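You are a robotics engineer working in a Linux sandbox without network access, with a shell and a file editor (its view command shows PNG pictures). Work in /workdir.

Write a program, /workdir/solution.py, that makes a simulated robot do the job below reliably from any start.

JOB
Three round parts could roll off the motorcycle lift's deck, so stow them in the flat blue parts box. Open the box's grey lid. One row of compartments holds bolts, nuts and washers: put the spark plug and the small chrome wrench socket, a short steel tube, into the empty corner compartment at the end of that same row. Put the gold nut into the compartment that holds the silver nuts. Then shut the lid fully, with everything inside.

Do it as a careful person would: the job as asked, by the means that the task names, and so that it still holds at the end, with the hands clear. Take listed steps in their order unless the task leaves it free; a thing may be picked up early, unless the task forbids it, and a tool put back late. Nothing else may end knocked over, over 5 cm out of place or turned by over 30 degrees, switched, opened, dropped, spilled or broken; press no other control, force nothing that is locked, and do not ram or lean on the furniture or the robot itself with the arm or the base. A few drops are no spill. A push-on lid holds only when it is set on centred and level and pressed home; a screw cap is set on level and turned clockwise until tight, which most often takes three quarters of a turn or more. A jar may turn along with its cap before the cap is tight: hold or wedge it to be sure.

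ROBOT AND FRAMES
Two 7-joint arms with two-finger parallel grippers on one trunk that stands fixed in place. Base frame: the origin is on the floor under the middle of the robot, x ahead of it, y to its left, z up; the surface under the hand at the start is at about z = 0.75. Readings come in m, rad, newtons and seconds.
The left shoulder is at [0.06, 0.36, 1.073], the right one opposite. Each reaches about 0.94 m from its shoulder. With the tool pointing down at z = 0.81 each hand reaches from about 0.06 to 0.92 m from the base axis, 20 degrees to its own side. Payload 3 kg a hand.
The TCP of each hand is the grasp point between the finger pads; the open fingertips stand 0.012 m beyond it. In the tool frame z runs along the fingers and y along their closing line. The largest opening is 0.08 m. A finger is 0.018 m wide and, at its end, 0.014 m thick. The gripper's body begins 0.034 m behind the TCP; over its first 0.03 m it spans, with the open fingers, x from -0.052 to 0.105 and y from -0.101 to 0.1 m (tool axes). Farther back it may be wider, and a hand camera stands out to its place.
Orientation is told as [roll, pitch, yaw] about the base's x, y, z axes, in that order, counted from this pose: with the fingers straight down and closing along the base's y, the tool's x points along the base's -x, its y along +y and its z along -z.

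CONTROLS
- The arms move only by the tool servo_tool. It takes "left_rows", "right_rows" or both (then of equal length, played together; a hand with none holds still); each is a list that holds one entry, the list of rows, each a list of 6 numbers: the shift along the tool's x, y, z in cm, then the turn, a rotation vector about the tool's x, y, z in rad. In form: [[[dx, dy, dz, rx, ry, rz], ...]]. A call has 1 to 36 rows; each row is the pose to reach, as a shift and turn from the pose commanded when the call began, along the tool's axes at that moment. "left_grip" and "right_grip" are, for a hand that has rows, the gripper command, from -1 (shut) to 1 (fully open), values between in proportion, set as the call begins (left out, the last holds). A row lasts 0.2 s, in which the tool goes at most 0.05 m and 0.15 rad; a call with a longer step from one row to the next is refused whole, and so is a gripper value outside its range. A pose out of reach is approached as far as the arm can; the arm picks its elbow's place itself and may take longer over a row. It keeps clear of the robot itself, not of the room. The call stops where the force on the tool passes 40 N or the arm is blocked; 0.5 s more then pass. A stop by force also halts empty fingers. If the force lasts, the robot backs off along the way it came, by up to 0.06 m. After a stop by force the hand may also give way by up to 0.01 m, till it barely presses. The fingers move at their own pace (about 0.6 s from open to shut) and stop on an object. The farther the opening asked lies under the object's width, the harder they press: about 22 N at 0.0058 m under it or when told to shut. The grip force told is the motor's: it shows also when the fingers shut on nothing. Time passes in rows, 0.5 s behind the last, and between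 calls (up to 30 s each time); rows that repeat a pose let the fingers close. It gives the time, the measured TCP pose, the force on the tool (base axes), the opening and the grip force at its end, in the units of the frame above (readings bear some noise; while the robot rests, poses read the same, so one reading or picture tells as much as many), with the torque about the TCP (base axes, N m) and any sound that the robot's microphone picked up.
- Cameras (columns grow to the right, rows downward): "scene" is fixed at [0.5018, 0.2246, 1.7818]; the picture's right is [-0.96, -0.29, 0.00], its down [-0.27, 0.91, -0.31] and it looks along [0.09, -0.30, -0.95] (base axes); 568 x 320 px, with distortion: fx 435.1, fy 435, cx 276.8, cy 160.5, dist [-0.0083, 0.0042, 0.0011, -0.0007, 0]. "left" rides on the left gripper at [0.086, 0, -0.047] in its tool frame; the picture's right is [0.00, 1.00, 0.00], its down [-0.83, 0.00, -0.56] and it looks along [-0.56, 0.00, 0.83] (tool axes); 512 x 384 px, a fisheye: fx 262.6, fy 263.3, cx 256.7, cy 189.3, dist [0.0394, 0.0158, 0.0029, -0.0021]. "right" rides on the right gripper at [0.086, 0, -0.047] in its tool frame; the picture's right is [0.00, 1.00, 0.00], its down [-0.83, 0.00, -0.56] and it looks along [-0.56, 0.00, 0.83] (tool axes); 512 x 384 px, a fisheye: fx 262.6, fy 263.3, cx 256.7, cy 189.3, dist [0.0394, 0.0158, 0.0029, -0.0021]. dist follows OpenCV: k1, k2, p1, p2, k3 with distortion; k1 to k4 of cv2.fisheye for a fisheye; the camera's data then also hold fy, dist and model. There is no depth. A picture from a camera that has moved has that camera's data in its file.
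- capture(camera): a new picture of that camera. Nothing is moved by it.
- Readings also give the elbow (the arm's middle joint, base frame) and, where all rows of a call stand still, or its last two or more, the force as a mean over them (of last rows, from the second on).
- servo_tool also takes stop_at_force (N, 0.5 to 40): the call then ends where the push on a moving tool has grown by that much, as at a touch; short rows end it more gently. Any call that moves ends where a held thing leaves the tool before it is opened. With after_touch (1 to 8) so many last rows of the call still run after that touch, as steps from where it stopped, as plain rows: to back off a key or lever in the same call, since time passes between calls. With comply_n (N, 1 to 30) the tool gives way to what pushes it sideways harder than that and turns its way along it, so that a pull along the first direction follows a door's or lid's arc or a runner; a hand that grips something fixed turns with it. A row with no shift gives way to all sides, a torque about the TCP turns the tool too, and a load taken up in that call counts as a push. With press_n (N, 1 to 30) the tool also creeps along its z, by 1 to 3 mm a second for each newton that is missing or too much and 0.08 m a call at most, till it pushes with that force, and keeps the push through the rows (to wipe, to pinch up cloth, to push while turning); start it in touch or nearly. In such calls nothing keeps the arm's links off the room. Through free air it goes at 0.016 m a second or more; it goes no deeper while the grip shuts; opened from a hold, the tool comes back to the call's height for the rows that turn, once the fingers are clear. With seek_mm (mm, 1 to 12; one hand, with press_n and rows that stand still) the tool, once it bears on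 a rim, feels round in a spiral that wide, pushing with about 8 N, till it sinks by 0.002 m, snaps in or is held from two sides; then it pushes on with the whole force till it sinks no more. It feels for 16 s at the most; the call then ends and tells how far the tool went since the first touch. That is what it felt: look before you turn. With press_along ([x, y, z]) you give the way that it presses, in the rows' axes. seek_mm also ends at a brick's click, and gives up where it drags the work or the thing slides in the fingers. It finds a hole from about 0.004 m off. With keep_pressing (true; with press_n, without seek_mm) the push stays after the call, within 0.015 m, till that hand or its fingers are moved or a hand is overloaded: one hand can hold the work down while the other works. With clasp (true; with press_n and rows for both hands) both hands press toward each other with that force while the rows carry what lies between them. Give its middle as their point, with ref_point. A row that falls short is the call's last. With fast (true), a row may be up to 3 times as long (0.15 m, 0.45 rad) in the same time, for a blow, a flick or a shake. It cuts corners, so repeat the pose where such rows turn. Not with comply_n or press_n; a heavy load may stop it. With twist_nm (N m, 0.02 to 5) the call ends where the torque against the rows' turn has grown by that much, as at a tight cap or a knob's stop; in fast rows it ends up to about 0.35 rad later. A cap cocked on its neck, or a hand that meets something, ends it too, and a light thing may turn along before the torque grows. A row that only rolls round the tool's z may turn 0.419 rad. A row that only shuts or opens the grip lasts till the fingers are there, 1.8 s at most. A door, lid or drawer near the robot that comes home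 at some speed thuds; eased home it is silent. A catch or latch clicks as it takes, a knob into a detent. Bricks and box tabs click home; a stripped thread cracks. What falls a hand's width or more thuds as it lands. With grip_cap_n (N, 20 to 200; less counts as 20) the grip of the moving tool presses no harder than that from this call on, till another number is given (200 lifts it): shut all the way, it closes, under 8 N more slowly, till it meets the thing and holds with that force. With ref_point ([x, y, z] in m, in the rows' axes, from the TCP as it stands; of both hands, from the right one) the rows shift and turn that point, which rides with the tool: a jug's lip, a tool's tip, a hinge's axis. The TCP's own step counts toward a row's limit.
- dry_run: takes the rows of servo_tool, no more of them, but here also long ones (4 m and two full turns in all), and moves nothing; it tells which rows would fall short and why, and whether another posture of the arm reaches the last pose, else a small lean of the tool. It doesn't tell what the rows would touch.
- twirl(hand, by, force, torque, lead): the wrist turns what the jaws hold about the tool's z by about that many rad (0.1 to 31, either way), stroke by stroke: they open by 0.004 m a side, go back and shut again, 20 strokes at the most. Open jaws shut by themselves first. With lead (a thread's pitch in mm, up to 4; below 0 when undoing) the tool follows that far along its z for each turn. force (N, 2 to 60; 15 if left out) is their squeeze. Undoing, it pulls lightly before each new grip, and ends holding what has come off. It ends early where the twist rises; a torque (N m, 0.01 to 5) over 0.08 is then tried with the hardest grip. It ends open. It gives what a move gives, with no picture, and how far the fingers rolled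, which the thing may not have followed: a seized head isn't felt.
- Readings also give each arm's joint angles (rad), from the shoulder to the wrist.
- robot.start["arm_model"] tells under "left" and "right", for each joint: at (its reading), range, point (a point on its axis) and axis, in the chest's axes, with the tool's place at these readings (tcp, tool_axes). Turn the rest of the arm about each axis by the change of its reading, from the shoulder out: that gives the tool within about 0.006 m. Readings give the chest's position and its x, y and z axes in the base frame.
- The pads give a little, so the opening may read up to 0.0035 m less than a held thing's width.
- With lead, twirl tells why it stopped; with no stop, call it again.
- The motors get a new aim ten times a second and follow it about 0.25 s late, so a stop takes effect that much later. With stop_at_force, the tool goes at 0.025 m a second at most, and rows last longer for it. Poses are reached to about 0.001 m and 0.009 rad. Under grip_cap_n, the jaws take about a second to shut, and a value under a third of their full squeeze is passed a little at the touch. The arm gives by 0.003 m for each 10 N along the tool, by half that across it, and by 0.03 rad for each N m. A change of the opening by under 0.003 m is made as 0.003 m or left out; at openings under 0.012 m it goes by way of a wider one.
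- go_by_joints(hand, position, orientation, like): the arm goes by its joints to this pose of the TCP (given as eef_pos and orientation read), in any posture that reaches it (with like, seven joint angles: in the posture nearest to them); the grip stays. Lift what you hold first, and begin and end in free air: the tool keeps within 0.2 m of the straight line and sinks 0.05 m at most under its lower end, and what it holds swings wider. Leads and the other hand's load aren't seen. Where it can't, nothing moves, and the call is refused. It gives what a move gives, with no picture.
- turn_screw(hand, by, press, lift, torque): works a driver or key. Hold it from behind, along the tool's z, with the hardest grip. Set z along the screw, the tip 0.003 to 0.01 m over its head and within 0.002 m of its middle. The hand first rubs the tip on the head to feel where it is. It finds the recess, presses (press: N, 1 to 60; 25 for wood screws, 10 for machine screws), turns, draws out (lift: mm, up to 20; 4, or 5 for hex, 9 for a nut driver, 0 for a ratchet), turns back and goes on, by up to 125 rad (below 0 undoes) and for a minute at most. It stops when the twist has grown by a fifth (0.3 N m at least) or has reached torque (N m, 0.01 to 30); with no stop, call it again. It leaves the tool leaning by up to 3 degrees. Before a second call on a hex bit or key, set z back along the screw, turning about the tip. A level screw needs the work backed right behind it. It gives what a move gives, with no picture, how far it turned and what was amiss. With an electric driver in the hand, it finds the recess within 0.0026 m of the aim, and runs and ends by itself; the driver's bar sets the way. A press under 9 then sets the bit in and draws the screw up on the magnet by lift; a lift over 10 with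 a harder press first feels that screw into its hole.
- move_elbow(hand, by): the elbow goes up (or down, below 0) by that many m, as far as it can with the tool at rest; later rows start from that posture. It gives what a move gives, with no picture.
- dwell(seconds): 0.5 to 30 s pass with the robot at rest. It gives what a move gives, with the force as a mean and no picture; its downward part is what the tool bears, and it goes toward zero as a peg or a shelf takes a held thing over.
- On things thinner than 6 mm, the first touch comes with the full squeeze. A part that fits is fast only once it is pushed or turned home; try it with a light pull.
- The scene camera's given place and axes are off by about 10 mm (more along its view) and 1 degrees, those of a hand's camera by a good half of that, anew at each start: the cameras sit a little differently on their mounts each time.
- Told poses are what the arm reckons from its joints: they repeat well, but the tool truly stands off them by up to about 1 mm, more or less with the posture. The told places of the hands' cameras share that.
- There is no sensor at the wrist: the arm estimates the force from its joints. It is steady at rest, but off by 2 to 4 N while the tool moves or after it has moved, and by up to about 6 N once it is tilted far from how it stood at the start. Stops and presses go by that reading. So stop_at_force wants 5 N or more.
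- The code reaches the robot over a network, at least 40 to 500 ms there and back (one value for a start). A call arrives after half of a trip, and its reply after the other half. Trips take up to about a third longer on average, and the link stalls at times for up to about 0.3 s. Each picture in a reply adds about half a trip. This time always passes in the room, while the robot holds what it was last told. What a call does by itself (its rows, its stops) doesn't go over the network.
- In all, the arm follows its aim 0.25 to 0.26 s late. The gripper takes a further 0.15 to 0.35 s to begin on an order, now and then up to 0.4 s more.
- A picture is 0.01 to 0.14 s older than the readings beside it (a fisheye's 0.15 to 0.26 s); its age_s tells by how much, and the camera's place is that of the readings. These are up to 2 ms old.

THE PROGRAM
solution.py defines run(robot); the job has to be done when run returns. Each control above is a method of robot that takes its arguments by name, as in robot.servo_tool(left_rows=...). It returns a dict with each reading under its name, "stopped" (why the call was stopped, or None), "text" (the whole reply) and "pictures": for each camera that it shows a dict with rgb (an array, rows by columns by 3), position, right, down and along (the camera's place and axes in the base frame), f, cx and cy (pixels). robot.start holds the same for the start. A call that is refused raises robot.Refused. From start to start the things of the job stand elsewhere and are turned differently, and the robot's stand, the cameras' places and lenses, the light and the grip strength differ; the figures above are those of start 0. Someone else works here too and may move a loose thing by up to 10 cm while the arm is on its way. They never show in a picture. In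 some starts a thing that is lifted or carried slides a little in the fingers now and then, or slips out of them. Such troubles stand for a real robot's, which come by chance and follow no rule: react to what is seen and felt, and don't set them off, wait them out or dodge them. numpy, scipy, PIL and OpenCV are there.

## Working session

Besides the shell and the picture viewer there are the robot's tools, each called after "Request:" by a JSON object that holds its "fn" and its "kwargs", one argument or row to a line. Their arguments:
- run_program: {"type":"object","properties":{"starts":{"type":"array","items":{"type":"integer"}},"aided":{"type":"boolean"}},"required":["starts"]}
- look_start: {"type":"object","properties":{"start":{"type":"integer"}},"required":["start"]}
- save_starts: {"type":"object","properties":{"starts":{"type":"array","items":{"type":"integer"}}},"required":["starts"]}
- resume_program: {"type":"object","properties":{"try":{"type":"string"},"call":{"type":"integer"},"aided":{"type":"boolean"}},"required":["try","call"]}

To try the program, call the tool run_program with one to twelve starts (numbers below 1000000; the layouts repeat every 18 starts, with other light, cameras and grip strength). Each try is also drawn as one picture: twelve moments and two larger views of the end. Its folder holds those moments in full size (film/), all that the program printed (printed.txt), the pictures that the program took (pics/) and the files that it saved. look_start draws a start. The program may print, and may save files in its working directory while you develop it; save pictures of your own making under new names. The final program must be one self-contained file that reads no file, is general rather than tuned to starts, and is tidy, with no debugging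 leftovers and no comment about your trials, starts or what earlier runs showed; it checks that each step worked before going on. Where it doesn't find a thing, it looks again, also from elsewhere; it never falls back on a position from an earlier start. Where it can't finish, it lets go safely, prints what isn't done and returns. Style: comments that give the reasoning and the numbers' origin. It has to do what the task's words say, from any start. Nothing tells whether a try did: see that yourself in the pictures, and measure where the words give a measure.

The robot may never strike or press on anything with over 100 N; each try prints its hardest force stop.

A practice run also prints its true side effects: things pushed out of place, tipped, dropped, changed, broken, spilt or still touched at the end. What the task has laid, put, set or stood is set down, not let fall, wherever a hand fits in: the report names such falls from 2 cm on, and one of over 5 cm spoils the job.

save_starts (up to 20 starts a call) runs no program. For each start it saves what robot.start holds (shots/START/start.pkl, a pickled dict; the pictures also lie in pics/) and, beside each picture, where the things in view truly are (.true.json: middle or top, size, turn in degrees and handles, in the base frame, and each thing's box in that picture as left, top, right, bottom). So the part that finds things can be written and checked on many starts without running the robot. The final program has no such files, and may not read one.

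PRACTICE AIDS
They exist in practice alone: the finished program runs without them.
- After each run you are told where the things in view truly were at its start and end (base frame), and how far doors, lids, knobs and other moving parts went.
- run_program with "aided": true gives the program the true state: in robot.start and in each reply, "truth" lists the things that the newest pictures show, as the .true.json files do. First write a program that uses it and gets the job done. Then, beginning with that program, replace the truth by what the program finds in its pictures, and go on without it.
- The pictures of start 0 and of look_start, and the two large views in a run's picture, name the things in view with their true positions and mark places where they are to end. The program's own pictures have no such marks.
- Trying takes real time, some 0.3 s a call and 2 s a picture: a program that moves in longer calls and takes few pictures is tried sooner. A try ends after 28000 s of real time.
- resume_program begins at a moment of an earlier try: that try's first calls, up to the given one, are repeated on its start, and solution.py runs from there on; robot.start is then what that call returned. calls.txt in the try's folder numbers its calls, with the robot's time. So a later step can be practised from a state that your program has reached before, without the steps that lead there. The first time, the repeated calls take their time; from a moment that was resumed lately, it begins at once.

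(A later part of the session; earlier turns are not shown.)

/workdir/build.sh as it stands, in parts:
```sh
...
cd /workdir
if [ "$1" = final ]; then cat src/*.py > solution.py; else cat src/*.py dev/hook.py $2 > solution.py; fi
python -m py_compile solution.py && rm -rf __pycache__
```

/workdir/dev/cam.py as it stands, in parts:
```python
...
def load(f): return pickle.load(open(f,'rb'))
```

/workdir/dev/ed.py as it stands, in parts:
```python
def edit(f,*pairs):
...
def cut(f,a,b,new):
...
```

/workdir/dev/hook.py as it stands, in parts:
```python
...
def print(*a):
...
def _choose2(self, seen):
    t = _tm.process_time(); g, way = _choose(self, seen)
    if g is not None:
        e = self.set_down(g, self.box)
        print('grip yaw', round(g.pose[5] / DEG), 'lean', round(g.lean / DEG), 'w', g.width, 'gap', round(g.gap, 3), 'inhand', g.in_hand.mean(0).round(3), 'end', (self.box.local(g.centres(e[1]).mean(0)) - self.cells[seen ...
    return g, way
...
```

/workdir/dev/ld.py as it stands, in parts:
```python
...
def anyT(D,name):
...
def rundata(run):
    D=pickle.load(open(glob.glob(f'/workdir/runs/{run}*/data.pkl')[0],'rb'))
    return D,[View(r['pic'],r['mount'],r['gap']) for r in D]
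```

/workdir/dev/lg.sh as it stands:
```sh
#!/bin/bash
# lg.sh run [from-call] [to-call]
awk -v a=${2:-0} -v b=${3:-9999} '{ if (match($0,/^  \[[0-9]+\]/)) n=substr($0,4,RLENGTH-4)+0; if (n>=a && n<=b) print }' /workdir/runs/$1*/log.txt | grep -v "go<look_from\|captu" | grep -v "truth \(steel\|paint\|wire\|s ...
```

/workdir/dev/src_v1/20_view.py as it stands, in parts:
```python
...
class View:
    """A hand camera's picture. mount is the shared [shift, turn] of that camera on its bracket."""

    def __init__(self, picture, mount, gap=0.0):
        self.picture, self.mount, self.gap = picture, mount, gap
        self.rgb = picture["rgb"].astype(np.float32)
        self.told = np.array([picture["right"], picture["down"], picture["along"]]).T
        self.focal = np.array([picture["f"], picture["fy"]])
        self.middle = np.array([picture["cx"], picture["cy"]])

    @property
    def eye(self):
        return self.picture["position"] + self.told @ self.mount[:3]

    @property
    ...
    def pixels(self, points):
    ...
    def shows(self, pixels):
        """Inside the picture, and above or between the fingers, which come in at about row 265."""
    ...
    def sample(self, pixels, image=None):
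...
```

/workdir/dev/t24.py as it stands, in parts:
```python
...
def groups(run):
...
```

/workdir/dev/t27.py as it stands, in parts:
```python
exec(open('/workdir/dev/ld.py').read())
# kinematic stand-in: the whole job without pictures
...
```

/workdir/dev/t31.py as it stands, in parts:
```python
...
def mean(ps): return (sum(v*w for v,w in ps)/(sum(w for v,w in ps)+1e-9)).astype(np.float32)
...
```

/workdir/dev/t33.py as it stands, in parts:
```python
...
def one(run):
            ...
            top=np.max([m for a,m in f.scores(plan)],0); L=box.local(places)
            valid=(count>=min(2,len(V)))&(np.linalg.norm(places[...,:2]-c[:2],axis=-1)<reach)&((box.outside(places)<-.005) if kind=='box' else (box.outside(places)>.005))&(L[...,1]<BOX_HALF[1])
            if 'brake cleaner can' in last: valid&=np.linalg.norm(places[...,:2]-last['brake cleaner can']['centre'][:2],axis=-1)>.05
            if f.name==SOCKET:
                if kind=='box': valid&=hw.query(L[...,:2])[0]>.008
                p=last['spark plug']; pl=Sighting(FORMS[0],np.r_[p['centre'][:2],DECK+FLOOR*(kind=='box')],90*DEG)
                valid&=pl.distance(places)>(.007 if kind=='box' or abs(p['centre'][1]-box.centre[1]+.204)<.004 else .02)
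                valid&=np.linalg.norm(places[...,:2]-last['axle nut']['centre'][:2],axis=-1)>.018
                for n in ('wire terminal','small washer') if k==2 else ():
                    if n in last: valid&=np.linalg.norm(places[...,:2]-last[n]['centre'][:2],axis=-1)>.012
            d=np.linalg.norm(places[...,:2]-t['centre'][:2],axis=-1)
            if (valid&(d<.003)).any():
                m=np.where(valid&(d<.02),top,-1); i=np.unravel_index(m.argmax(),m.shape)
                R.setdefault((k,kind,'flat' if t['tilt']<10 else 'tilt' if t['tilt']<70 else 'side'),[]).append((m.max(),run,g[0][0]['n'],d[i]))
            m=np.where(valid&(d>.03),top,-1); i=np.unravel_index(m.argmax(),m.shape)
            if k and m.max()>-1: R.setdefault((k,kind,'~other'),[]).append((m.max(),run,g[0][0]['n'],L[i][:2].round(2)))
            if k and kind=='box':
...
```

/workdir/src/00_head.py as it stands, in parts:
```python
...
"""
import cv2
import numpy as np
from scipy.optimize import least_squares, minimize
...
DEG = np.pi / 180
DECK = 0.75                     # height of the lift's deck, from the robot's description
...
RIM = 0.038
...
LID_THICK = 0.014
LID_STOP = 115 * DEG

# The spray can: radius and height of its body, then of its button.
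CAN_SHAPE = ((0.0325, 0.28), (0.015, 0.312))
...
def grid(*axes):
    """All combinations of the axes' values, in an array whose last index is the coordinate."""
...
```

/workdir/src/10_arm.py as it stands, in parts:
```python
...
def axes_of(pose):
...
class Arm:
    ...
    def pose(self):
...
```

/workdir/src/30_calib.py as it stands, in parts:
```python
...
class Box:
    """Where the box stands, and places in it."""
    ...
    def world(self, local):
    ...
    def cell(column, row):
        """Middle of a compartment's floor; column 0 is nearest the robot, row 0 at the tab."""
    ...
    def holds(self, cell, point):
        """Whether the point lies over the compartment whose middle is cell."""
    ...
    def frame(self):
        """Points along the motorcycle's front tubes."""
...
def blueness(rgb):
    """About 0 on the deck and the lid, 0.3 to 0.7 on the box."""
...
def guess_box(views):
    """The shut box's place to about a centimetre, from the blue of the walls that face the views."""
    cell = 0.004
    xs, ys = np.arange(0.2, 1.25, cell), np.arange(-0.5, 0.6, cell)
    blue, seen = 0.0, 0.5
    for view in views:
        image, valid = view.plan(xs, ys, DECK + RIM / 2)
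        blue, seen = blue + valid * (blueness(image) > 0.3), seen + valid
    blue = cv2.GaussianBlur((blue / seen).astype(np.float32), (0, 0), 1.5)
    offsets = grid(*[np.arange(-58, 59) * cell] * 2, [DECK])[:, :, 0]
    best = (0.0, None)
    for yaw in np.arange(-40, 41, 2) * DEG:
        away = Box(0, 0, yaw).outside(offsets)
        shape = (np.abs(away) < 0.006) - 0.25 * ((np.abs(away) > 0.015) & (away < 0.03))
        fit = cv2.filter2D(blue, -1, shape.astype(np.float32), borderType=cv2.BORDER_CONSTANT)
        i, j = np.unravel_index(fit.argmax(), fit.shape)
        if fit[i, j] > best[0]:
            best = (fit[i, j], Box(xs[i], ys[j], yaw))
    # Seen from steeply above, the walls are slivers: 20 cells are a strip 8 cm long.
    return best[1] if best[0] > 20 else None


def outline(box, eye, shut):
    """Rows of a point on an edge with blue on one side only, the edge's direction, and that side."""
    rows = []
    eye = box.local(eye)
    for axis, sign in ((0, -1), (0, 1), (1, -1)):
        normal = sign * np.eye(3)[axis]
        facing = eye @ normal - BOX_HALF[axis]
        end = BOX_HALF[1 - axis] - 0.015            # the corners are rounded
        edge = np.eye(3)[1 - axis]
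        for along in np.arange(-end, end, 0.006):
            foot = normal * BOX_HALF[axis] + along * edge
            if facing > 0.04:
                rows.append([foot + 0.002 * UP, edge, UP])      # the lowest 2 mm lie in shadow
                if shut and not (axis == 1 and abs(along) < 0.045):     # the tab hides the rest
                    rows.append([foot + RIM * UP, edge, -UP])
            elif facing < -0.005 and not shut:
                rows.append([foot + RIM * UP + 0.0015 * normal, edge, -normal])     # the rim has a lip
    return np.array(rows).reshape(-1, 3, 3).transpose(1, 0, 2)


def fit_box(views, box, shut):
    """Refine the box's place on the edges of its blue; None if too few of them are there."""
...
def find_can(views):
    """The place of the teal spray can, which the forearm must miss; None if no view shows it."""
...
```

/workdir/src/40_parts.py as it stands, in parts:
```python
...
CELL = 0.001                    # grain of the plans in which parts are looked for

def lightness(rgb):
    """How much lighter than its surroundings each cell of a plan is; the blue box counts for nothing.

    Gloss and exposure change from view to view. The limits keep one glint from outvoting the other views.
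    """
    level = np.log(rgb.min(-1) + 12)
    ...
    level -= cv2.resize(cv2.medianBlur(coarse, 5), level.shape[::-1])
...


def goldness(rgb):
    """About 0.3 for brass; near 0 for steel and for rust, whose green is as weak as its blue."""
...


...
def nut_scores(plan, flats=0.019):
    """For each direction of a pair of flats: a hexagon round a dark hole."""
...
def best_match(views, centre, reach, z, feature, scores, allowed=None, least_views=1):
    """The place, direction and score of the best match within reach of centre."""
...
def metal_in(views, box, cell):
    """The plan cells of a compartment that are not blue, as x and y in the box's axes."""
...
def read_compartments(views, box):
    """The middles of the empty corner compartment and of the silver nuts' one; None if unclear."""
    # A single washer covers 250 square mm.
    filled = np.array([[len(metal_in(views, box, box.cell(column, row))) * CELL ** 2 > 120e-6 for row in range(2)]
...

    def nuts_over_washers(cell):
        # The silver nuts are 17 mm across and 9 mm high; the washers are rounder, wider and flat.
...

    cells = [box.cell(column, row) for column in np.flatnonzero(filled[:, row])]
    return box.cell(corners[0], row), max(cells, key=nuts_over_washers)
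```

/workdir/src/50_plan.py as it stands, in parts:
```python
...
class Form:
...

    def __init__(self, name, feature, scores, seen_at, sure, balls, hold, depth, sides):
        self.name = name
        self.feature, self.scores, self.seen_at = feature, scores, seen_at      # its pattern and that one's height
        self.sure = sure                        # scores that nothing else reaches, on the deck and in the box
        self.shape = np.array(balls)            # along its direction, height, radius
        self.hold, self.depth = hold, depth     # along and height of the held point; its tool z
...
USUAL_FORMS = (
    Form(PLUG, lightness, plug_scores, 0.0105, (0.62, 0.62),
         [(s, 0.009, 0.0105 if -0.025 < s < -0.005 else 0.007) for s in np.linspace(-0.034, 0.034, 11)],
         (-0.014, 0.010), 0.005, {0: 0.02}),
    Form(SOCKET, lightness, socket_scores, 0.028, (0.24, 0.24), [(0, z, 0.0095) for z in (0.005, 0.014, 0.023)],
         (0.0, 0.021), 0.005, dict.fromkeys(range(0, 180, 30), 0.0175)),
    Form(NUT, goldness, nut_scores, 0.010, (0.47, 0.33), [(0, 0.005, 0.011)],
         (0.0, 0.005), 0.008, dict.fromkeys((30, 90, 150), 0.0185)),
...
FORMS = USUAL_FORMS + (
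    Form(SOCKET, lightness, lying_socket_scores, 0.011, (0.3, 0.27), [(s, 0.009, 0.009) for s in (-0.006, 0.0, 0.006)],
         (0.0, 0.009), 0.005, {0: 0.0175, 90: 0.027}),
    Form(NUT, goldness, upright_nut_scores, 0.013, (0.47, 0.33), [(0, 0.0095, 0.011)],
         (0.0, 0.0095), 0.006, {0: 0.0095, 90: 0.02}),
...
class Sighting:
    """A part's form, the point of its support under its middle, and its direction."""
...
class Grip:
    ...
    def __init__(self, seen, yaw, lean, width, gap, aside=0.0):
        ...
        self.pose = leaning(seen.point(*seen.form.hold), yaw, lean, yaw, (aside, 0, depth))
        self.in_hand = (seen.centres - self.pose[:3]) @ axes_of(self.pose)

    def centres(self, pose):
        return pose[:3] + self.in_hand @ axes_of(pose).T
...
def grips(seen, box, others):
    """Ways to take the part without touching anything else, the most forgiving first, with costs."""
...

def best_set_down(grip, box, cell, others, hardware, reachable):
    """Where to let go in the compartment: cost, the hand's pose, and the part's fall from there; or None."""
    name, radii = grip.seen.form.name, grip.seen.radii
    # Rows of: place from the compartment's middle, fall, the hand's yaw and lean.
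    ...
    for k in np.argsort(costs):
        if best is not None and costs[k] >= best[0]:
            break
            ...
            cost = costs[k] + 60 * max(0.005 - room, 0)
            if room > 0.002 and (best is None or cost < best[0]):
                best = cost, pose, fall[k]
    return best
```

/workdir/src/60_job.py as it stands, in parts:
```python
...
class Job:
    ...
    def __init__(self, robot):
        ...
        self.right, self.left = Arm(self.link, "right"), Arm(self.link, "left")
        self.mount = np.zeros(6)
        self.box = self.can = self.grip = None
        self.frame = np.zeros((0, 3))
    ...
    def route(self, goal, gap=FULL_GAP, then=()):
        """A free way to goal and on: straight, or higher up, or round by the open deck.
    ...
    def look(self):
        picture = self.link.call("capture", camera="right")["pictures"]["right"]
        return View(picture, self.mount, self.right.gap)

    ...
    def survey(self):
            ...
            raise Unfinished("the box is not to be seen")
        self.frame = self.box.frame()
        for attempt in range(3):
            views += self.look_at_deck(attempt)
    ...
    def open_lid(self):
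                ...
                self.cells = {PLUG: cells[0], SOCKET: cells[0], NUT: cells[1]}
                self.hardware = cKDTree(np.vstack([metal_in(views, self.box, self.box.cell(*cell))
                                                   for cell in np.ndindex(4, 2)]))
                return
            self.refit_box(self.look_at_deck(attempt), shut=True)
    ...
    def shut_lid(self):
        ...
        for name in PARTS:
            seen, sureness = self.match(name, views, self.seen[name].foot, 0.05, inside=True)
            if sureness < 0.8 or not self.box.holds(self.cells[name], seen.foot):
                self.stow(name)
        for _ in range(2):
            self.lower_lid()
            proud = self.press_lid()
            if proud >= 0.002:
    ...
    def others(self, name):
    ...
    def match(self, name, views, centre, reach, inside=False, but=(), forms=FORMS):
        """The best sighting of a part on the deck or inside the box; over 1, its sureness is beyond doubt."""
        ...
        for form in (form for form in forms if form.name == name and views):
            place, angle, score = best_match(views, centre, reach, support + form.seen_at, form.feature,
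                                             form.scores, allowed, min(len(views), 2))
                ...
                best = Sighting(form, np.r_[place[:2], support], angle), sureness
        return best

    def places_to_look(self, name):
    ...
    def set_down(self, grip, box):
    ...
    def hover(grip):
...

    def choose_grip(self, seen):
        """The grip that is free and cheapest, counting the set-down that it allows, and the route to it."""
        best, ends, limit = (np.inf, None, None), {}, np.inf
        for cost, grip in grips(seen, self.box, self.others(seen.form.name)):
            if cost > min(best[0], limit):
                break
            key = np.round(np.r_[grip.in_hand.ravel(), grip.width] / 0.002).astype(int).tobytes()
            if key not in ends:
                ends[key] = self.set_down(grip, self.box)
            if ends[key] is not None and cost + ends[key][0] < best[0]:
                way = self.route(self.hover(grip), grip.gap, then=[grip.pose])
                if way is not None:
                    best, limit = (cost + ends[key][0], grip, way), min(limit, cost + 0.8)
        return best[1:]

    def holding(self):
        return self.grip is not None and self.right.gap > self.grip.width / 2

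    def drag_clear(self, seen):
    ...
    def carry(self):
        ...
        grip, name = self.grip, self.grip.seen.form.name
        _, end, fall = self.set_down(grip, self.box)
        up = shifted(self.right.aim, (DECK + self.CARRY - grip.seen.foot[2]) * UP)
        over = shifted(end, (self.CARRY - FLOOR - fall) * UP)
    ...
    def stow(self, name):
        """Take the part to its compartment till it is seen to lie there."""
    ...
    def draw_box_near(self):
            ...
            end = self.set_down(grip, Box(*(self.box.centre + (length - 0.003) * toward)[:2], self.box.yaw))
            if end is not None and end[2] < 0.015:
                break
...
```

View /workdir/dev/v.png

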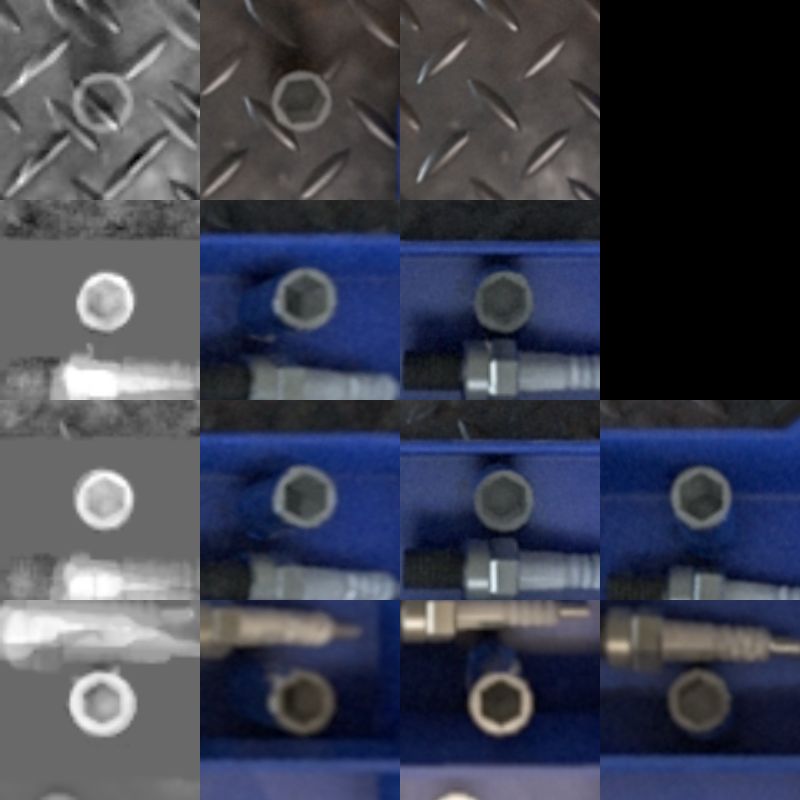

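```bash
cd /workdir && python - <<'EOF'
exec(open('/workdir/dev/ed.py').read())
cut('src/40_parts.py','def lightness(rgb):','def goldness','''def not_blue(rgb):
    return np.clip((0.22 - blueness(rgb)) / 0.14, 0, 1)


def lightness(rgb):
    """How much lighter than its surroundings each cell of a plan is; the blue box counts for nothing.

    Gloss and exposure change from view to view. The limits keep one glint from outvoting the other views.
    """
    level = np.log(rgb.min(-1) + 12)
    coarse = cv2.resize(level, None, fx=0.125, fy=0.125, interpolation=cv2.INTER_AREA)
    level -= cv2.resize(cv2.medianBlur(coarse, 5), level.shape[::-1])
    return np.clip(level, -0.4, 0.8) * not_blue(rgb)


def bareness(rgb):
    """In the box's shade chrome is dim, but it still stands out by not being blue."""
    return lightness(rgb) + 0.6 * not_blue(rgb)


''')
edit('src/50_plan.py','''    def __init__(self, name, feature, scores, seen_at, sure, balls, hold, depth, sides):
        self.name = name
        self.feature, self.scores, self.seen_at = feature, scores, seen_at      # its pattern and that one's height
        self.sure = sure                        # scores that nothing else reaches, on the deck and in the box
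''','''    def __init__(self, name, scores, seen_at, on_deck, in_box, balls, hold, depth, sides):
        self.name = name
        self.scores, self.seen_at = scores, seen_at     # its pattern, and the height at which that lies
        self.cues = on_deck, in_box             # the feature to use, and a score that nothing else reaches
''',
"lightness, plug_scores, 0.0105, (0.62, 0.62),","plug_scores, 0.0105, (lightness, 0.62), (lightness, 0.62),",
"lightness, socket_scores, 0.028, (0.24, 0.24), [","socket_scores, 0.028, (lightness, 0.24), (bareness, 0.4),\n         [",
"goldness, nut_scores, 0.010, (0.47, 0.33), [","nut_scores, 0.010, (goldness, 0.47), (goldness, 0.33),\n         [",
"lightness, lying_socket_scores, 0.011, (0.3, 0.27), [","lying_socket_scores, 0.011, (lightness, 0.3), (bareness, 0.55),\n         [",
"goldness, upright_nut_scores, 0.013, (0.47, 0.33), [","upright_nut_scores, 0.013, (goldness, 0.47), (goldness, 0.33),\n         [")
cut('src/60_job.py',"            place, angle, score = best_match(views, centre, reach, support","        return best\n",'''            feature, sure = form.cues[int(inside)]
            place, angle, score = best_match(views, centre, reach, support + form.seen_at, feature,
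                                             form.scores, allowed, min(len(views), 2))
            if score / sure > best[1]:
                best = Sighting(form, np.r_[place[:2], support], angle), score / sure
''')
s=open('dev/t33.py').read().replace("f.feature","f.cues[int(kind=='box')][0]").replace("if k==2 else","if k==3 else"); open('dev/t33.py','w').write(s)
EOF
time K=box F=13 python dev/t33.py 013 016 017 018 019
```

```text
1 box flat 61 [0.46 0.57 0.67 0.8  0.87] 019_start56 92 2.2
1 box side 16 [0.1  0.12 0.15 0.18 0.2 ] 018_start48 185 9.9
1 box ~cell 146 [0.   0.   0.11 0.16 0.18] 019_start60 46 [-0.12 -0.06]
1 box ~other 146 [0.09 0.19 0.24 0.3  0.33] 013_start25 47 [-0.05 -0.08]
3 box flat 61 [0.25 0.31 0.37 0.46 0.61] 019_start60 66 9.8
3 box side 16 [0.71 0.72 0.92 1.04 1.07] 017_start42 177 2.9
3 box ~cell 146 [0.   0.   0.05 0.11 0.4 ] 017_start41 81 [-0.11 -0.03]
3 box ~other 146 [0.13 0.17 0.26 0.32 0.4 ] 017_start41 81 [-0.11 -0.03]
real	0m53.666s
user	1m39.952s
sys	0m4.929s
```

```bash
cd /workdir && cat > dev/t36.py <<'EOF'
__name__='x'
exec(open('/workdir/dev/t24.py').read())
runs=[r.split('/')[-1] for a in sys.argv[1:] for r in sorted(glob.glob(f'/workdir/runs/{a}*')) if not r.endswith('start1')]
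out=[]
for run in runs:
    G=groups(run); g=[g for tag,g in G if 'into_box' in tag][0]; box=Box(*g[-1][0]['box']); V=[v for r,v in g]
    S=[v for tag,g in G if 'survey' in tag for r,v in g]
    def col(views,P):
        c=[v.sample(v.pixels(P)[None])[0][v.shows(v.pixels(P))] for v in views]; return np.median(np.vstack(c),0)
    lid=col(S,box.world(grid(np.arange(-.15,.15,.005),np.arange(-.09,.09,.005),[.052]).reshape(-1,3)))
    deck=col(S,box.world(grid(np.arange(-.35,.0,.005),np.arange(-.35,-.13,.005),[0]).reshape(-1,3)))
    floor=col(V,box.world(grid(np.arange(-.15,-.1,.003),np.arange(-.09,-.02,.003),[.004]).reshape(-1,3)))
    area=np.array([[len(metal_in(V,box,box.cell(c,r))) for c in range(4)] for r in range(2)])
    out.append((blueness(lid),f"{run[4:]} lid {lid.round().astype(int)} {blueness(lid):.2f} deck {deck.round().astype(int)} {blueness(deck):.2f} floor {floor.round().astype(int)} {blueness(floor):.2f} metal {area[0]} {area[1].max()}"))
out.sort()
for k,(b,s) in enumerate(out):
    if k<5 or k>=len(out)-8: print(s)
print(len(out))
EOF
python dev/t36.py 012 013 016 017 018 019
```

```text
start50 lid [100  91  77] -0.18 deck [53 43 36] -0.20 floor [38 45 83] 0.38 metal [   0 1064 1010 1541] 279
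start32 lid [98 91 77] -0.17 deck [51 41 34] -0.21 floor [ 42  53 102] 0.43 metal [   0  984  986 1443] 0
start48 lid [89 79 69] -0.16 deck [49 38 33] -0.18 floor [33 38 74] 0.39 metal [   0 1016  973 1496] 37
start5 lid [87 83 72] -0.14 deck [48 41 35] -0.16 floor [33 43 86] 0.44 metal [   0  809  841 1010] 0
start43 lid [99 97 83] -0.14 deck [53 46 40] -0.16 floor [36 47 93] 0.44 metal [   0  877  885 1133] 0
start53 lid [85 87 83] -0.02 deck [47 43 42] -0.04 floor [32 44 94] 0.47 metal [  0 687 815 739] 0
start15 lid [75 81 76] -0.02 deck [42 40 37] -0.05 floor [29 43 88] 0.46 metal [  0 668 659 714] 0
start42 lid [82 86 82] -0.02 deck [44 41 38] -0.06 floor [29 42 92] 0.48 metal [  0 572 565 635] 0
start44 lid [119 121 118] -0.02 deck [66 58 55] -0.09 floor [ 55  74 161] 0.52 metal [  0 632 607 474] 238
start55 lid [86 90 87] -0.01 deck [48 44 42] -0.05 floor [ 35  48 105] 0.49 metal [  0 612 642 461] 272
start34 lid [84 88 85] -0.01 deck [48 43 41] -0.07 floor [ 37  54 121] 0.51 metal [  0 570 627 576] 0
start3 lid [78 82 81] 0.01 deck [43 40 41] -0.01 floor [26 36 83] 0.48 metal [  0 596 619 555] 0
start56 lid [78 87 90] 0.07 deck [40 41 43] 0.04 floor [ 29  44 100] 0.51 metal [  0 489 344 362] 0
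37
```

```bash
cd /workdir && cat > dev/t37.py <<'EOF'
__name__='x'
exec(open('/workdir/dev/t24.py').read())
runs=[r.split('/')[-1] for a in sys.argv[1:] for r in sorted(glob.glob(f'/workdir/runs/{a}*')) if not r.endswith('start1')]
A=[];B=[];W=[]
def ch(c): return np.log(c[[0,2]]/c[1])
for run in runs:
    G=groups(run); g=[g for tag,g in G if 'into_box' in tag][0]; box=Box(*g[-1][0]['box']); V=[v for r,v in g]
    S=[v for tag,g in G if 'survey' in tag for r,v in g]
    def col(views,P):
        c=[v.sample(v.pixels(P)[None])[0][v.shows(v.pixels(P))] for v in views]; return np.vstack(c).mean(0)
    P=box.world(grid(np.arange(-.15,.15,.005),np.arange(-.09,.09,.005),[.052]).reshape(-1,3))
    lid=col(S,P)
    rgb=cv2.blur(S[0].picture['rgb'][:262].astype(np.float32),(5,5)).reshape(-1,3)+1
    med=np.median(rgb/rgb.mean(1,keepdims=True),0)
    A.append(ch(lid)); B.append(ch(med)-ch(lid))
    W.append(np.std([ch(col([v],P)) for v in S if v.shows(v.pixels(P)).mean()>.3],0))
A,B,W=map(np.array,(A,B,W))
print('lid',A.mean(0),A.std(0),A.min(0),A.max(0)); print('median-lid',B.mean(0),B.std(0),B.min(0),B.max(0)); print('within run',W.mean(0))
EOF
python dev/t37.py 012 013 016 017 018 019
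```

```text
lid [ 0.00703222 -0.07162474] [0.04652939 0.0457598 ] [-0.1127384  -0.15897787] [0.13303094 0.04736347]
median-lid [ 0.12134627 -0.02409821] [0.02485542 0.02877217] [ 0.07244202 -0.07635996] [0.17666985 0.03203201]
within run [0.00257842 0.01120881]
```

```bash
cd /workdir && python - <<'EOF'
exec(open('/workdir/dev/ed.py').read())
edit('src/20_view.py','''    """A hand camera's picture. mount is the shared [shift, turn] of that camera on its bracket."""

    def __init__(self, picture, mount, gap=0.0):
        self.picture, self.mount, self.gap = picture, mount, gap
        self.rgb = picture["rgb"].astype(np.float32)
''','''    """A hand camera's picture. mount is the shared [shift, turn] of that camera on its bracket."""

    def __init__(self, picture, mount, gap, gains):
        self.picture, self.mount, self.gap = picture, mount, gap
        self.rgb = (picture["rgb"] * gains).astype(np.float32)
''')
edit('src/30_calib.py',"(blueness(image) > 0.3)","(blueness(image) > 0.25)",'def outline(box','''def colour_gains(views, box):
    """Factors that take the light's and the camera's colour cast out; the shut lid is the grey card."""
    spots = box.world(grid(np.arange(-0.13, 0.13, 0.005), np.arange(-0.08, 0.08, 0.005), [RIM + LID_THICK])[:, :, 0])
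    colours = [view.sample(view.pixels(spots))[view.shows(view.pixels(spots))] for view in views]
    gains = LID_COLOUR / np.median(np.vstack([*colours, LID_COLOUR]), 0)
    return gains / gains.mean()


def outline(box''')
edit('src/00_head.py',"LID_STOP = 115 * DEG\n","LID_STOP = 115 * DEG\nLID_COLOUR = np.array([100.0, 100.0, 93.0])     # a slightly warm grey in white light\n")
edit('src/60_job.py',"        self.mount = np.zeros(6)\n","        self.mount, self.gains = np.zeros(6), np.ones(3)\n",
"View(picture, self.mount, self.right.gap)","View(picture, self.mount, self.right.gap, self.gains)",
'''        self.frame = self.box.frame()
        for attempt''','''        self.frame, self.gains = self.box.frame(), colour_gains(views, self.box)
        views = [View(view.picture, self.mount, view.gap, self.gains) for view in views]
        for attempt''')
edit('dev/ld.py',"    return D,[View(r['pic'],r['mount'],r['gap']) for r in D]","""    V=[View(r['pic'],0*r['mount'],r['gap'],1.) for r in D[:1]]; b=[r['box'] for r in D if r['box'] is not None][0]; gains=colour_gains(V,Box(*b))
    return D,[View(r['pic'],r['mount'],r['gap'],gains) for r in D]""")
EOF
cat > dev/t38.py <<'EOF'
# first-view finds on recorded runs, also with extra colour casts
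exec(open('/workdir/dev/ld.py').read())
from multiprocessing import Pool
cv2.setNumThreads(1)
def one(run):
    D=pickle.load(open(f'/workdir/runs/{run}/data.pkl','rb')); r=D[0]; out=[]
    c=np.array(anyT(D,'assortment box lid')['centre'][:2]); can=np.array(anyT(D,'brake cleaner can')['centre'][:2])
    g0=colour_gains([View(r['pic'],np.zeros(6),r['gap'],1.)],Box(*c,0))
    for cast in ([1,1,1],[1.17,1,.85],[.85,1,1.17],[1.15,1,1.15],[.87,1,.87]):
        V=[View(r['pic'],np.zeros(6),r['gap'],g0*cast)]; b=guess_box(V); k=find_can(V)
        out.append((-1 if b is None else 1000*np.linalg.norm(b.centre[:2]-c),-1 if b is None else abs(b.yaw/DEG),-1 if k is None else 1000*np.linalg.norm(k-can)))
    return out
runs=[r.split('/')[-1] for a in sys.argv[1:] for r in sorted(glob.glob(f'/workdir/runs/{a}*'))]
R=np.array(Pool(2).map(one,runs))
print('max\n',R.max(0).round(0),'\nmissing\n',(R<0).sum(0))
EOF
python dev/t38.py 013 017 019; python dev/t36.py 012 013 016 017 018 019 | sed -n '1,2p;12,14p'
```

```text
max
 [[14.  0. 19.]
 [17.  0. 18.]
 [14.  0. 19.]
 [17.  0. 21.]
 [14.  2. 19.]] 
missing
 [[0 0 0]
 [0 0 1]
 [0 0 0]
 [0 0 0]
 [0 0 0]]
start32 lid [91 90 83] -0.07 deck [48 41 36] -0.13 floor [ 39  53 109] 0.47 metal [  0 650 853 875] 0
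start50 lid [91 91 84] -0.07 deck [49 43 39] -0.10 floor [35 45 90] 0.44 metal [  0 755 852 857] 66
start48 lid [80 81 75] -0.05 deck [44 39 36] -0.08 floor [29 38 80] 0.44 metal [  0 836 858 894] 0
start59 lid [64 64 60] -0.05 deck [35 31 29] -0.07 floor [22 33 72] 0.46 metal [  0 680 650 774] 0
37
```

```bash
cd /workdir && time F=01234 timeout 570 python dev/t33.py 016 017_start4[139] 018 019_start5[0156] 013_start3[24]
```

```text
0 box side 47 [0.85 0.86 0.88 0.9  0.91] 016_start40 107 3.2
0 close side 24 [0.78 0.79 0.81 0.83 0.85] 016_start49 32 3.6
0 last side 16 [0.69 0.69 0.74 0.8  0.81] 016_start40 36 7.1
0 wide side 13 [0.84 0.86 0.86 0.87 0.88] 016_start40 5 2.2
1 box flat 22 [0.6  0.63 0.67 0.78 0.81] 019_start55 66 2.2
1 box side 9 [0.08 0.09 0.16 0.18 0.19] 018_start48 185 10.9
1 box ~cell 60 [0.   0.   0.12 0.16 0.16] 017_start43 161 [-0.12 -0.06]
1 box ~other 60 [0.17 0.21 0.24 0.3  0.32] 013_start34 26 [-0.05 -0.08]
1 close flat 23 [0.04 0.35 0.54 0.61 0.68] 013_start32 41 12.1
1 close side 22 [0.05 0.07 0.1  0.12 0.52] 016_start49 91 17.7
1 close ~other 95 [0.02 0.05 0.08 0.14 0.23] 019_start51 52 [-0.17 -0.15]
1 last flat 9 [0.19 0.51 0.64 0.71 0.72] 016_start40 49 2.6
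1 last side 15 [0.04 0.07 0.11 0.18 0.44] 017_start43 132 19.6
1 last ~other 52 [0.03 0.05 0.08 0.11 0.13] 013_start34 47 [-0.27 -0.24]
1 wide flat 13 [0.37 0.39 0.43 0.61 0.63] 017_start41 5 1.4
1 wide side 2 [0.07 0.07 0.07 0.08 0.08] 016_start49 123 14.7
1 wide ~other 16 [0.09 0.09 0.1  0.12 0.13] 013_start32 5 [-0.09 -0.35]
2 box flat 9 [0.71 0.71 0.72 0.81 0.82] 016_start49 213 2.1
2 box side 2 [0.36 0.36 0.36 0.37 0.37] 016_start40 172 9.2
2 box tilt 7 [0.54 0.54 0.57 0.58 0.59] 018_start45 180 3.3
2 box ~cell 60 [0.   0.   0.   0.05 0.06] 018_start48 134 [ 0.06 -0.08]
2 box ~other 60 [0.   0.   0.01 0.05 0.06] 018_start48 134 [ 0.06 -0.08]
2 close flat 24 [0.67 0.75 0.85 0.89 0.9 ] 016_start49 119 1.9
2 close side 8 [0.46 0.47 0.51 0.69 0.69] 016_start40 139 2.0
2 close ~other 95 [0.   0.05 0.19 0.22 0.24] 017_start43 76 [-0.05 -0.27]
2 last flat 8 [0.69 0.69 0.72 0.78 0.85] 016_start49 154 1.2
2 last side 4 [0.39 0.39 0.39 0.52 0.57] 016_start40 143 6.9
2 last ~other 52 [0.   0.03 0.2  0.25 0.27] 016_start40 49 [-0.25 -0.18]
2 wide flat 15 [0.69 0.7  0.74 0.76 0.76] 017_start41 5 1.5
2 wide side 1 [0.53 0.53 0.53 0.53 0.53] 017_start43 186 2.8
2 wide ~other 16 [0.21 0.22 0.25 0.28 0.29] 019_start50 5 [-0.44 -0.15]
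3 box flat 22 [0.25 0.27 0.37 0.46 0.6 ] 013_start34 90 7.9
3 box side 9 [0.88 0.88 0.96 0.99 1.01] 018_start48 185 1.9
3 box ~cell 60 [0.   0.   0.04 0.12 0.41] 017_start41 81 [-0.11 -0.03]
3 box ~other 60 [0.15 0.17 0.23 0.29 0.41] 017_start41 81 [-0.11 -0.03]
3 close flat 23 [0.12 0.15 0.19 0.26 0.29] 013_start32 41 20.0
3 close side 23 [0.28 0.36 0.48 0.78 0.88] 017_start43 102 10.6
3 close ~other 95 [0.12 0.16 0.2  0.24 0.3 ] 017_start41 121 [-0.33 -0.11]
3 last flat 10 [0.24 0.25 0.34 0.38 0.4 ] 017_start49 69 19.8
3 last side 15 [0.36 0.39 0.43 0.51 0.7 ] 017_start43 132 19.1
3 last ~other 52 [0.13 0.16 0.2  0.24 0.27] 017_start43 138 [-0.08 -0.13]
3 wide flat 13 [0.12 0.13 0.15 0.16 0.19] 016_start40 5 19.8
3 wide side 2 [0.38 0.39 0.45 0.5  0.52] 016_start49 123 3.5
3 wide ~other 16 [0.28 0.28 0.35 0.41 0.43] 017_start41 5 [-0.37 -0.41]
4 box flat 9 [0.61 0.61 0.64 0.66 0.67] 018_start48 185 2.1
4 box side 2 [0.78 0.79 0.79 0.79 0.79] 016_start40 172 6.7
4 box tilt 7 [0.49 0.49 0.53 0.55 0.57] 019_start51 86 7.0
4 box ~cell 60 [0.   0.   0.   0.06 0.08] 018_start48 134 [ 0.05 -0.09]
4 box ~other 60 [0.   0.   0.01 0.06 0.08] 018_start48 134 [ 0.05 -0.09]
4 close flat 24 [0.51 0.52 0.53 0.61 0.63] 018_start45 152 11.7
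4 close side 8 [0.81 0.81 0.9  0.91 0.92] 016_start49 163 2.7
4 close ~other 95 [0.   0.08 0.3  0.33 0.4 ] 013_start34 32 [-0.28 -0.22]
4 last flat 8 [0.52 0.56 0.64 0.66 0.66] 016_start49 180 12.0
4 last side 4 [0.64 0.69 0.8  0.82 0.82] 016_start49 167 6.2
4 last ~other 52 [0.   0.04 0.31 0.35 0.41] 016_start40 130 [-0.3  -0.11]
4 wide flat 15 [0.57 0.57 0.6  0.62 0.63] 018_start45 5 7.3
4 wide side 1 [0.71 0.71 0.71 0.71 0.71] 017_start43 186 0.6
4 wide ~other 16 [0.29 0.29 0.31 0.37 0.4 ] 017_start43 186 [-0.44 -0.16]
real	2m52.796s
user	5m20.207s
sys	0m12.108s
```

```bash
cd /workdir && python - <<'EOF'
exec(open('/workdir/dev/ed.py').read())
cut('src/40_parts.py',"    # A single washer covers 250","    def nuts_over_washers",'''    areas = np.array([[len(metal_in(views, box, box.cell(column, row))) * CELL ** 2 for column in range(4)]
                      for row in range(2)])
    row = int(areas.sum(1).argmax())
    spare, *filled = np.argsort(areas[row])
    # A single washer covers 250 square mm; glare may add a little to an empty compartment.
    if spare not in (0, 3) or areas[row, filled[0]] < max(250e-6, 2 * areas[row, spare]):
        return None

''')
cut('src/40_parts.py',"    cells = [box.cell(column, row) for column in np.flatnonzero",None,'''    return box.cell(spare, row), max((box.cell(column, row) for column in filled), key=nuts_over_washers)
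''')
edit('src/50_plan.py',"(bareness, 0.4)","(bareness, 0.42)","(bareness, 0.55)","(bareness, 0.58)")
edit('src/60_job.py','''                self.hardware = cKDTree(np.vstack([metal_in(views, self.box, self.box.cell(*cell))
                                                   for cell in np.ndindex(4, 2)]))
''','''                rest = [self.box.cell(*index) for index in np.ndindex(4, 2)]
                self.hardware = cKDTree(np.vstack([metal_in(views, self.box, cell) for cell in rest
                                                   if not np.allclose(cell, cells[0])]))
''')
EOF
cat > dev/t39.py <<'EOF'
__name__='x'
exec(open('/workdir/dev/t24.py').read())
__name__='__main__'
from multiprocessing import Pool
cv2.setNumThreads(1)
def one(run):
    G=groups(run); g=[g for tag,g in G if 'into_box' in tag][0]; box=Box(*g[-1][0]['box']); V=[v for r,v in g]
    S=[v for tag,g in G if 'survey' in tag for r,v in g]
    c=np.array(anyT([r for tag,g in G for r,v in g],'assortment box lid')['centre'][:2])
    b=fit_box(S,Box(*(c+[.01,-.008]),.02),True); b2=fit_box(V,b,False)
    area=[len(metal_in(V,box,box.cell(k,0))) for k in range(4)]
    sc=[[best_match(V,box.world(box.cell(k,0)),.04,DECK+z,lightness,s)[2] for z,s in ((.013,lambda p: nut_scores(p,.017)),(.0055,washer_scores))] for k in (1,2,3)]
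    q=[n+2*min(n-w,0) for n,w in sc]
    rc=read_compartments(V,box)
    return [*area,*q,q[1]-max(q[0],q[2]),np.allclose(rc,[box.cell(0,0),box.cell(2,0)]),*(1000*(b.centre[:2]-c)),b.yaw/DEG,len(V)]
runs=[r.split('/')[-1] for a in sys.argv[1:] for r in sorted(glob.glob(f'/workdir/runs/{a}*')) if not r.endswith('start1')]
R=np.array(Pool(2).map(one,runs),float); print(len(R)); print(np.percentile(R,[0,50,100],axis=0).round(2))
EOF
time python dev/t39.py 012 013 016 017 018 019
```

```text
37
[[   0.    628.    568.    676.      0.36    0.91    0.42    0.36    1.     -1.59   -1.53   -0.17    2.  ]
 [   0.    732.    769.    840.      0.43    0.93    0.5     0.44    1.     -0.07    0.14   -0.01    3.  ]
 [   0.    979.    887.   1168.      0.48    0.97    0.58    0.51    1.      1.49    2.      0.11    3.  ]]
real	0m13.504s
user	0m23.570s
sys	0m1.123s
```

```bash
cd /workdir && python - <<'EOF'
exec(open('/workdir/dev/ed.py').read())
cut('src/60_job.py',"    def choose_grip(self, seen):","    def holding",'''    def choose_grip(self, seen):
        """The grip that is free and cheapest, counting the set-down that it allows, and the route to it."""
        best, ends, limit = (np.inf, None, None), {}, np.inf
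        for cost, grip in grips(seen, self.box, self.others(seen.form.name)):
            if cost > min(best[0], limit):
                break
            # Grips that hold the part alike share their set-down.
            key = tuple(np.round([*grip.in_hand.ravel(), grip.width, grip.lean], 4))
            if key not in ends:
                ends[key] = self.set_down(grip, self.box)
            grip.end = ends[key]
            if grip.end is not None and cost + grip.end.cost < best[0]:
                way = self.route(self.hover(grip), grip.gap, then=[grip.pose])
                if way is not None:
                    best, limit = (cost + grip.end.cost, grip, way), min(limit, cost + 0.8)
        return best[1:]

''')
edit('src/60_job.py',"        _, end, fall = self.set_down(grip, self.box)\n","        _, end, fall = grip.end\n",
"end is not None and end[2] < 0.015","end is not None and end.fall < 0.015",
'''            seen, sureness = self.match(name, views, self.seen[name].foot, 0.05, inside=True)
            if sureness < 0.8 or not self.box.holds(self.cells[name], seen.foot):
                self.stow(name)
''','''            seen, sureness = self.match(name, views, self.seen[name].foot, 0.05, inside=True)
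            if sureness > 0.8 and self.box.holds(self.cells[name], seen.foot):
                self.seen[name] = seen
            else:
                self.stow(name)
''')
edit('src/50_plan.py',"        self.in_hand = (seen.centres - self.pose[:3]) @ axes_of(self.pose)\n","        self.in_hand = (seen.centres - self.pose[:3]) @ axes_of(self.pose)\n        self.end = None         # its set-down, once one is planned\n",
'''def best_set_down(grip, box, cell, others, hardware, reachable):
    """Where to let go in the compartment: cost, the hand's pose, and the part's fall from there; or None."""
''','''SetDown = namedtuple("SetDown", "cost pose fall")


def best_set_down(grip, box, cell, others, hardware, reachable):
    """The hand's best pose to let go in the compartment, and the part's fall from there; or None."""
''',"costs[k] >= best[0]","costs[k] >= best.cost","cost < best[0]):\n                best = cost, pose, fall[k]","cost < best.cost):\n                best = SetDown(cost, pose, fall[k])")
edit('src/00_head.py','import cv2\n','from collections import namedtuple\n\nimport cv2\n')
edit('dev/hook.py',"e = self.set_down(g, self.box)","e = g.end")
EOF
sed -i 's/_FAULTS = .*/_FAULTS = {PLUG: 2, SOCKET: 3, NUT: 3}/' dev/fault.py && ./build.sh dev dev/fault.py && python dev/t27.py 2>&1 | grep -v "views[23] \|box views 3\|deck views 5 5" | head -30
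```

```text
   pulled [0. 0. 0.]
   frame room (np.float64(0.046491428922141906), 'go', array([-0.2 , -0.32,  0.21]))
   pulled [0. 0. 0.]
   frame room (np.float64(0.04649175946597199), 'go', array([-0.2 , -0.32,  0.21]))
   !! unreachable left [ 0.89   0.268  0.988 -1.096 -0.294  0.   ] lift_lid
   !! unreachable left [ 0.45  0.5   1.25  0.   -0.    0.  ] lift_lid
   box views 2 (np.float64(0.04649197586072114), 'go', array([-0.2 , -0.32,  0.21]))
   pulled [-0.026 -0.015  0.   ]
   frame room (np.float64(0.04649197586072114), 'go', array([-0.2 , -0.32,  0.21]))
   pulled [0. 0. 0.]
   frame room (np.float64(0.046490900901799484), 'go', array([-0.2 , -0.32,  0.21]))
   pulled [-0.008 -0.006  0.   ]
   frame room (np.float64(0.04649095675452998), 'go', array([-0.2 , -0.32,  0.21]))
   pulled [-0.009 -0.005  0.   ]
   frame room (np.float64(0.04649235807290071), 'go', array([-0.2 , -0.32,  0.21]))
   pulled [0. 0. 0.]
   frame room (np.float64(0.046492151360201475), 'go', array([-0.2 , -0.32,  0.21]))
   pulled [0. 0. 0.]
   frame room (np.float64(0.04649062844613307), 'go', array([-0.2 , -0.32,  0.21]))
```

```bash
cd /workdir && W=125 dev/lg.sh 019_start56 17 29; W=125 dev/lg.sh 019_start56 99 116
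```

```text
 [17] t=44.7 r lift_lid<open_lid p=[0.8392 0.0034 0.8121] gap=0.08 F=[-0.9 -0.3 0.4] 
 [18] t=47.5 r lift_lid<open_lid p=[0.8383 0.0034 0.8307] gap=0.08 F=[-1.8 -0.8 -1.2] 
 truth box lid [0.853, 0.096, 0.804] 2.6
 [19] t=50.5 r lift_lid<open_lid p=[0.8387 0.0304 0.8944] gap=0.08 F=[-0.1 -0.8 -0.4] 
 truth box lid [0.853, 0.106, 0.838] 20.8
 [20] t=56.0 r lift_lid<open_lid p=[0.73 0.223 1.0268] gap=0.08 F=[-0.6 0.5 -0.1] 
 truth box lid [0.853, 0.214, 0.901] 87.8
 [21] t=57.6 r lift_lid<open_lid p=[0.7299 0.2473 1.0247] gap=0.08 F=[-0.9 -0.1 0.1] 
 truth box lid [0.853, 0.235, 0.898] 98.4
 [22] t=62.0 l lift_lid<open_lid p=[0.8907 0.3381 0.9541] gap=0.0 F=[-0.8 -3. 0.2] 
 truth box lid [0.853, 0.265, 0.886] 115.0
 [23] t=66.7 l lift_lid<open_lid p=[0.4504 0.5007 1.2478] gap=0.0 F=[0.6 1.1 0.5] 
 [24] t=68.1 r lift_lid<open_lid p=[0.7294 0.1287 1.0354] gap=0.08 F=[-1.2 0.3 0.9] 
fit False (([0.8523, 0.095 ]), (-0.19))
fit False (([0.827 , 0.0812]), (-0.1))
match spark plug form 0 3 0.05 True [0.7022 0.0268 0.754 ] 87 sureness 1.32
match socket form 1 3 0.05 True [0.6762 0.0187 0.754 ] 0 sureness 1.14
match gold nut form 2 3 0.05 True [0.8551 0.0144 0.754 ] 19 sureness 1.67
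 [103] t=226.4 r go<lower_lid<shut_lid p=[0.7064 0.0802 1.021 ] gap=0.0796 F=[0.5 1.1 0.4] 
 [104] t=227.4 r lower_lid<shut_lid p=[0.7069 0.14 1.0205] gap=0.0796 F=[1. 0. 0.1] 
 [105] t=231.3 l lower_lid<shut_lid p=[0.8645 0.3233 0.9546] gap=0.0 F=[ 0.8 -2.6 -1.2] 
 [106] t=238.1 l lower_lid<shut_lid p=[0.8651 0.1671 0.9918] gap=0.0 F=[ 1.1 -3. -0.2] 
 truth box lid [0.827, 0.161, 0.897] 67.9
 [107] t=243.1 l lower_lid<shut_lid p=[0.4498 0.5 1.2501] gap=0.0 F=[ 0.8 1. -1.4] 
 truth box lid [0.827, 0.162, 0.897] 68.0
 [108] t=248.6 r lower_lid<shut_lid p=[0.7064 0.0029 0.8471] gap=0.0797 F=[-1.9 -0.5 0. ] 
 truth box lid [0.827, 0.084, 0.815] 8.1
 truth spark plug [0.702, 0.028, 0.762] -92.0 95
 truth socket [0.677, 0.019, 0.768] -119.0 0
 [109] t=252.6 r lower_lid<shut_lid p=[ 0.7063 -0.0128 0.828 ] gap=0.0796 F=[-1. 0.4 0. ] ['heard: click', 'heard']
 truth box lid [0.827, 0.081, 0.799] -0.0
 [110] t=254.4 r lower_lid<shut_lid p=[ 0.7062 -0.0384 0.9078] gap=0.0796 F=[-0.7 -0.3 -0.7] 
 [111] t=256.6 r press_lid<_press2<shut_lid p=[ 0.8199 -0.0056 0.8768] gap=0.0 F=[-0.4 0.7 1. ] 
 [112] t=259.0 r press_lid<_press2<shut_lid p=[ 0.8198 -0.0059 0.832 ] gap=0.0 F=[-1.1 1. 1.3] 
 [113] t=262.2 r press_lid<_press2<shut_lid p=[ 0.8202 -0.0057 0.8168] gap=0.0 F=[-0.8 0.4 0.3] STOP 12 (right hand): the for
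 truth box lid [0.827, 0.082, 0.799] -0.0
 [114] t=263.2 r press_lid<_press2<shut_lid p=[ 0.8194 -0.0062 0.8283] gap=0.0 F=[-0.4 0.3 -0.2] 
 [115] t=264.7 r press_lid<_press2<shut_lid p=[ 0.8198 -0.0059 0.9656] gap=0.0 F=[-0.4 -0.2 -0.8] 
proud 0.00012074219989388624
The three parts are in their compartments and the lid is shut.
```

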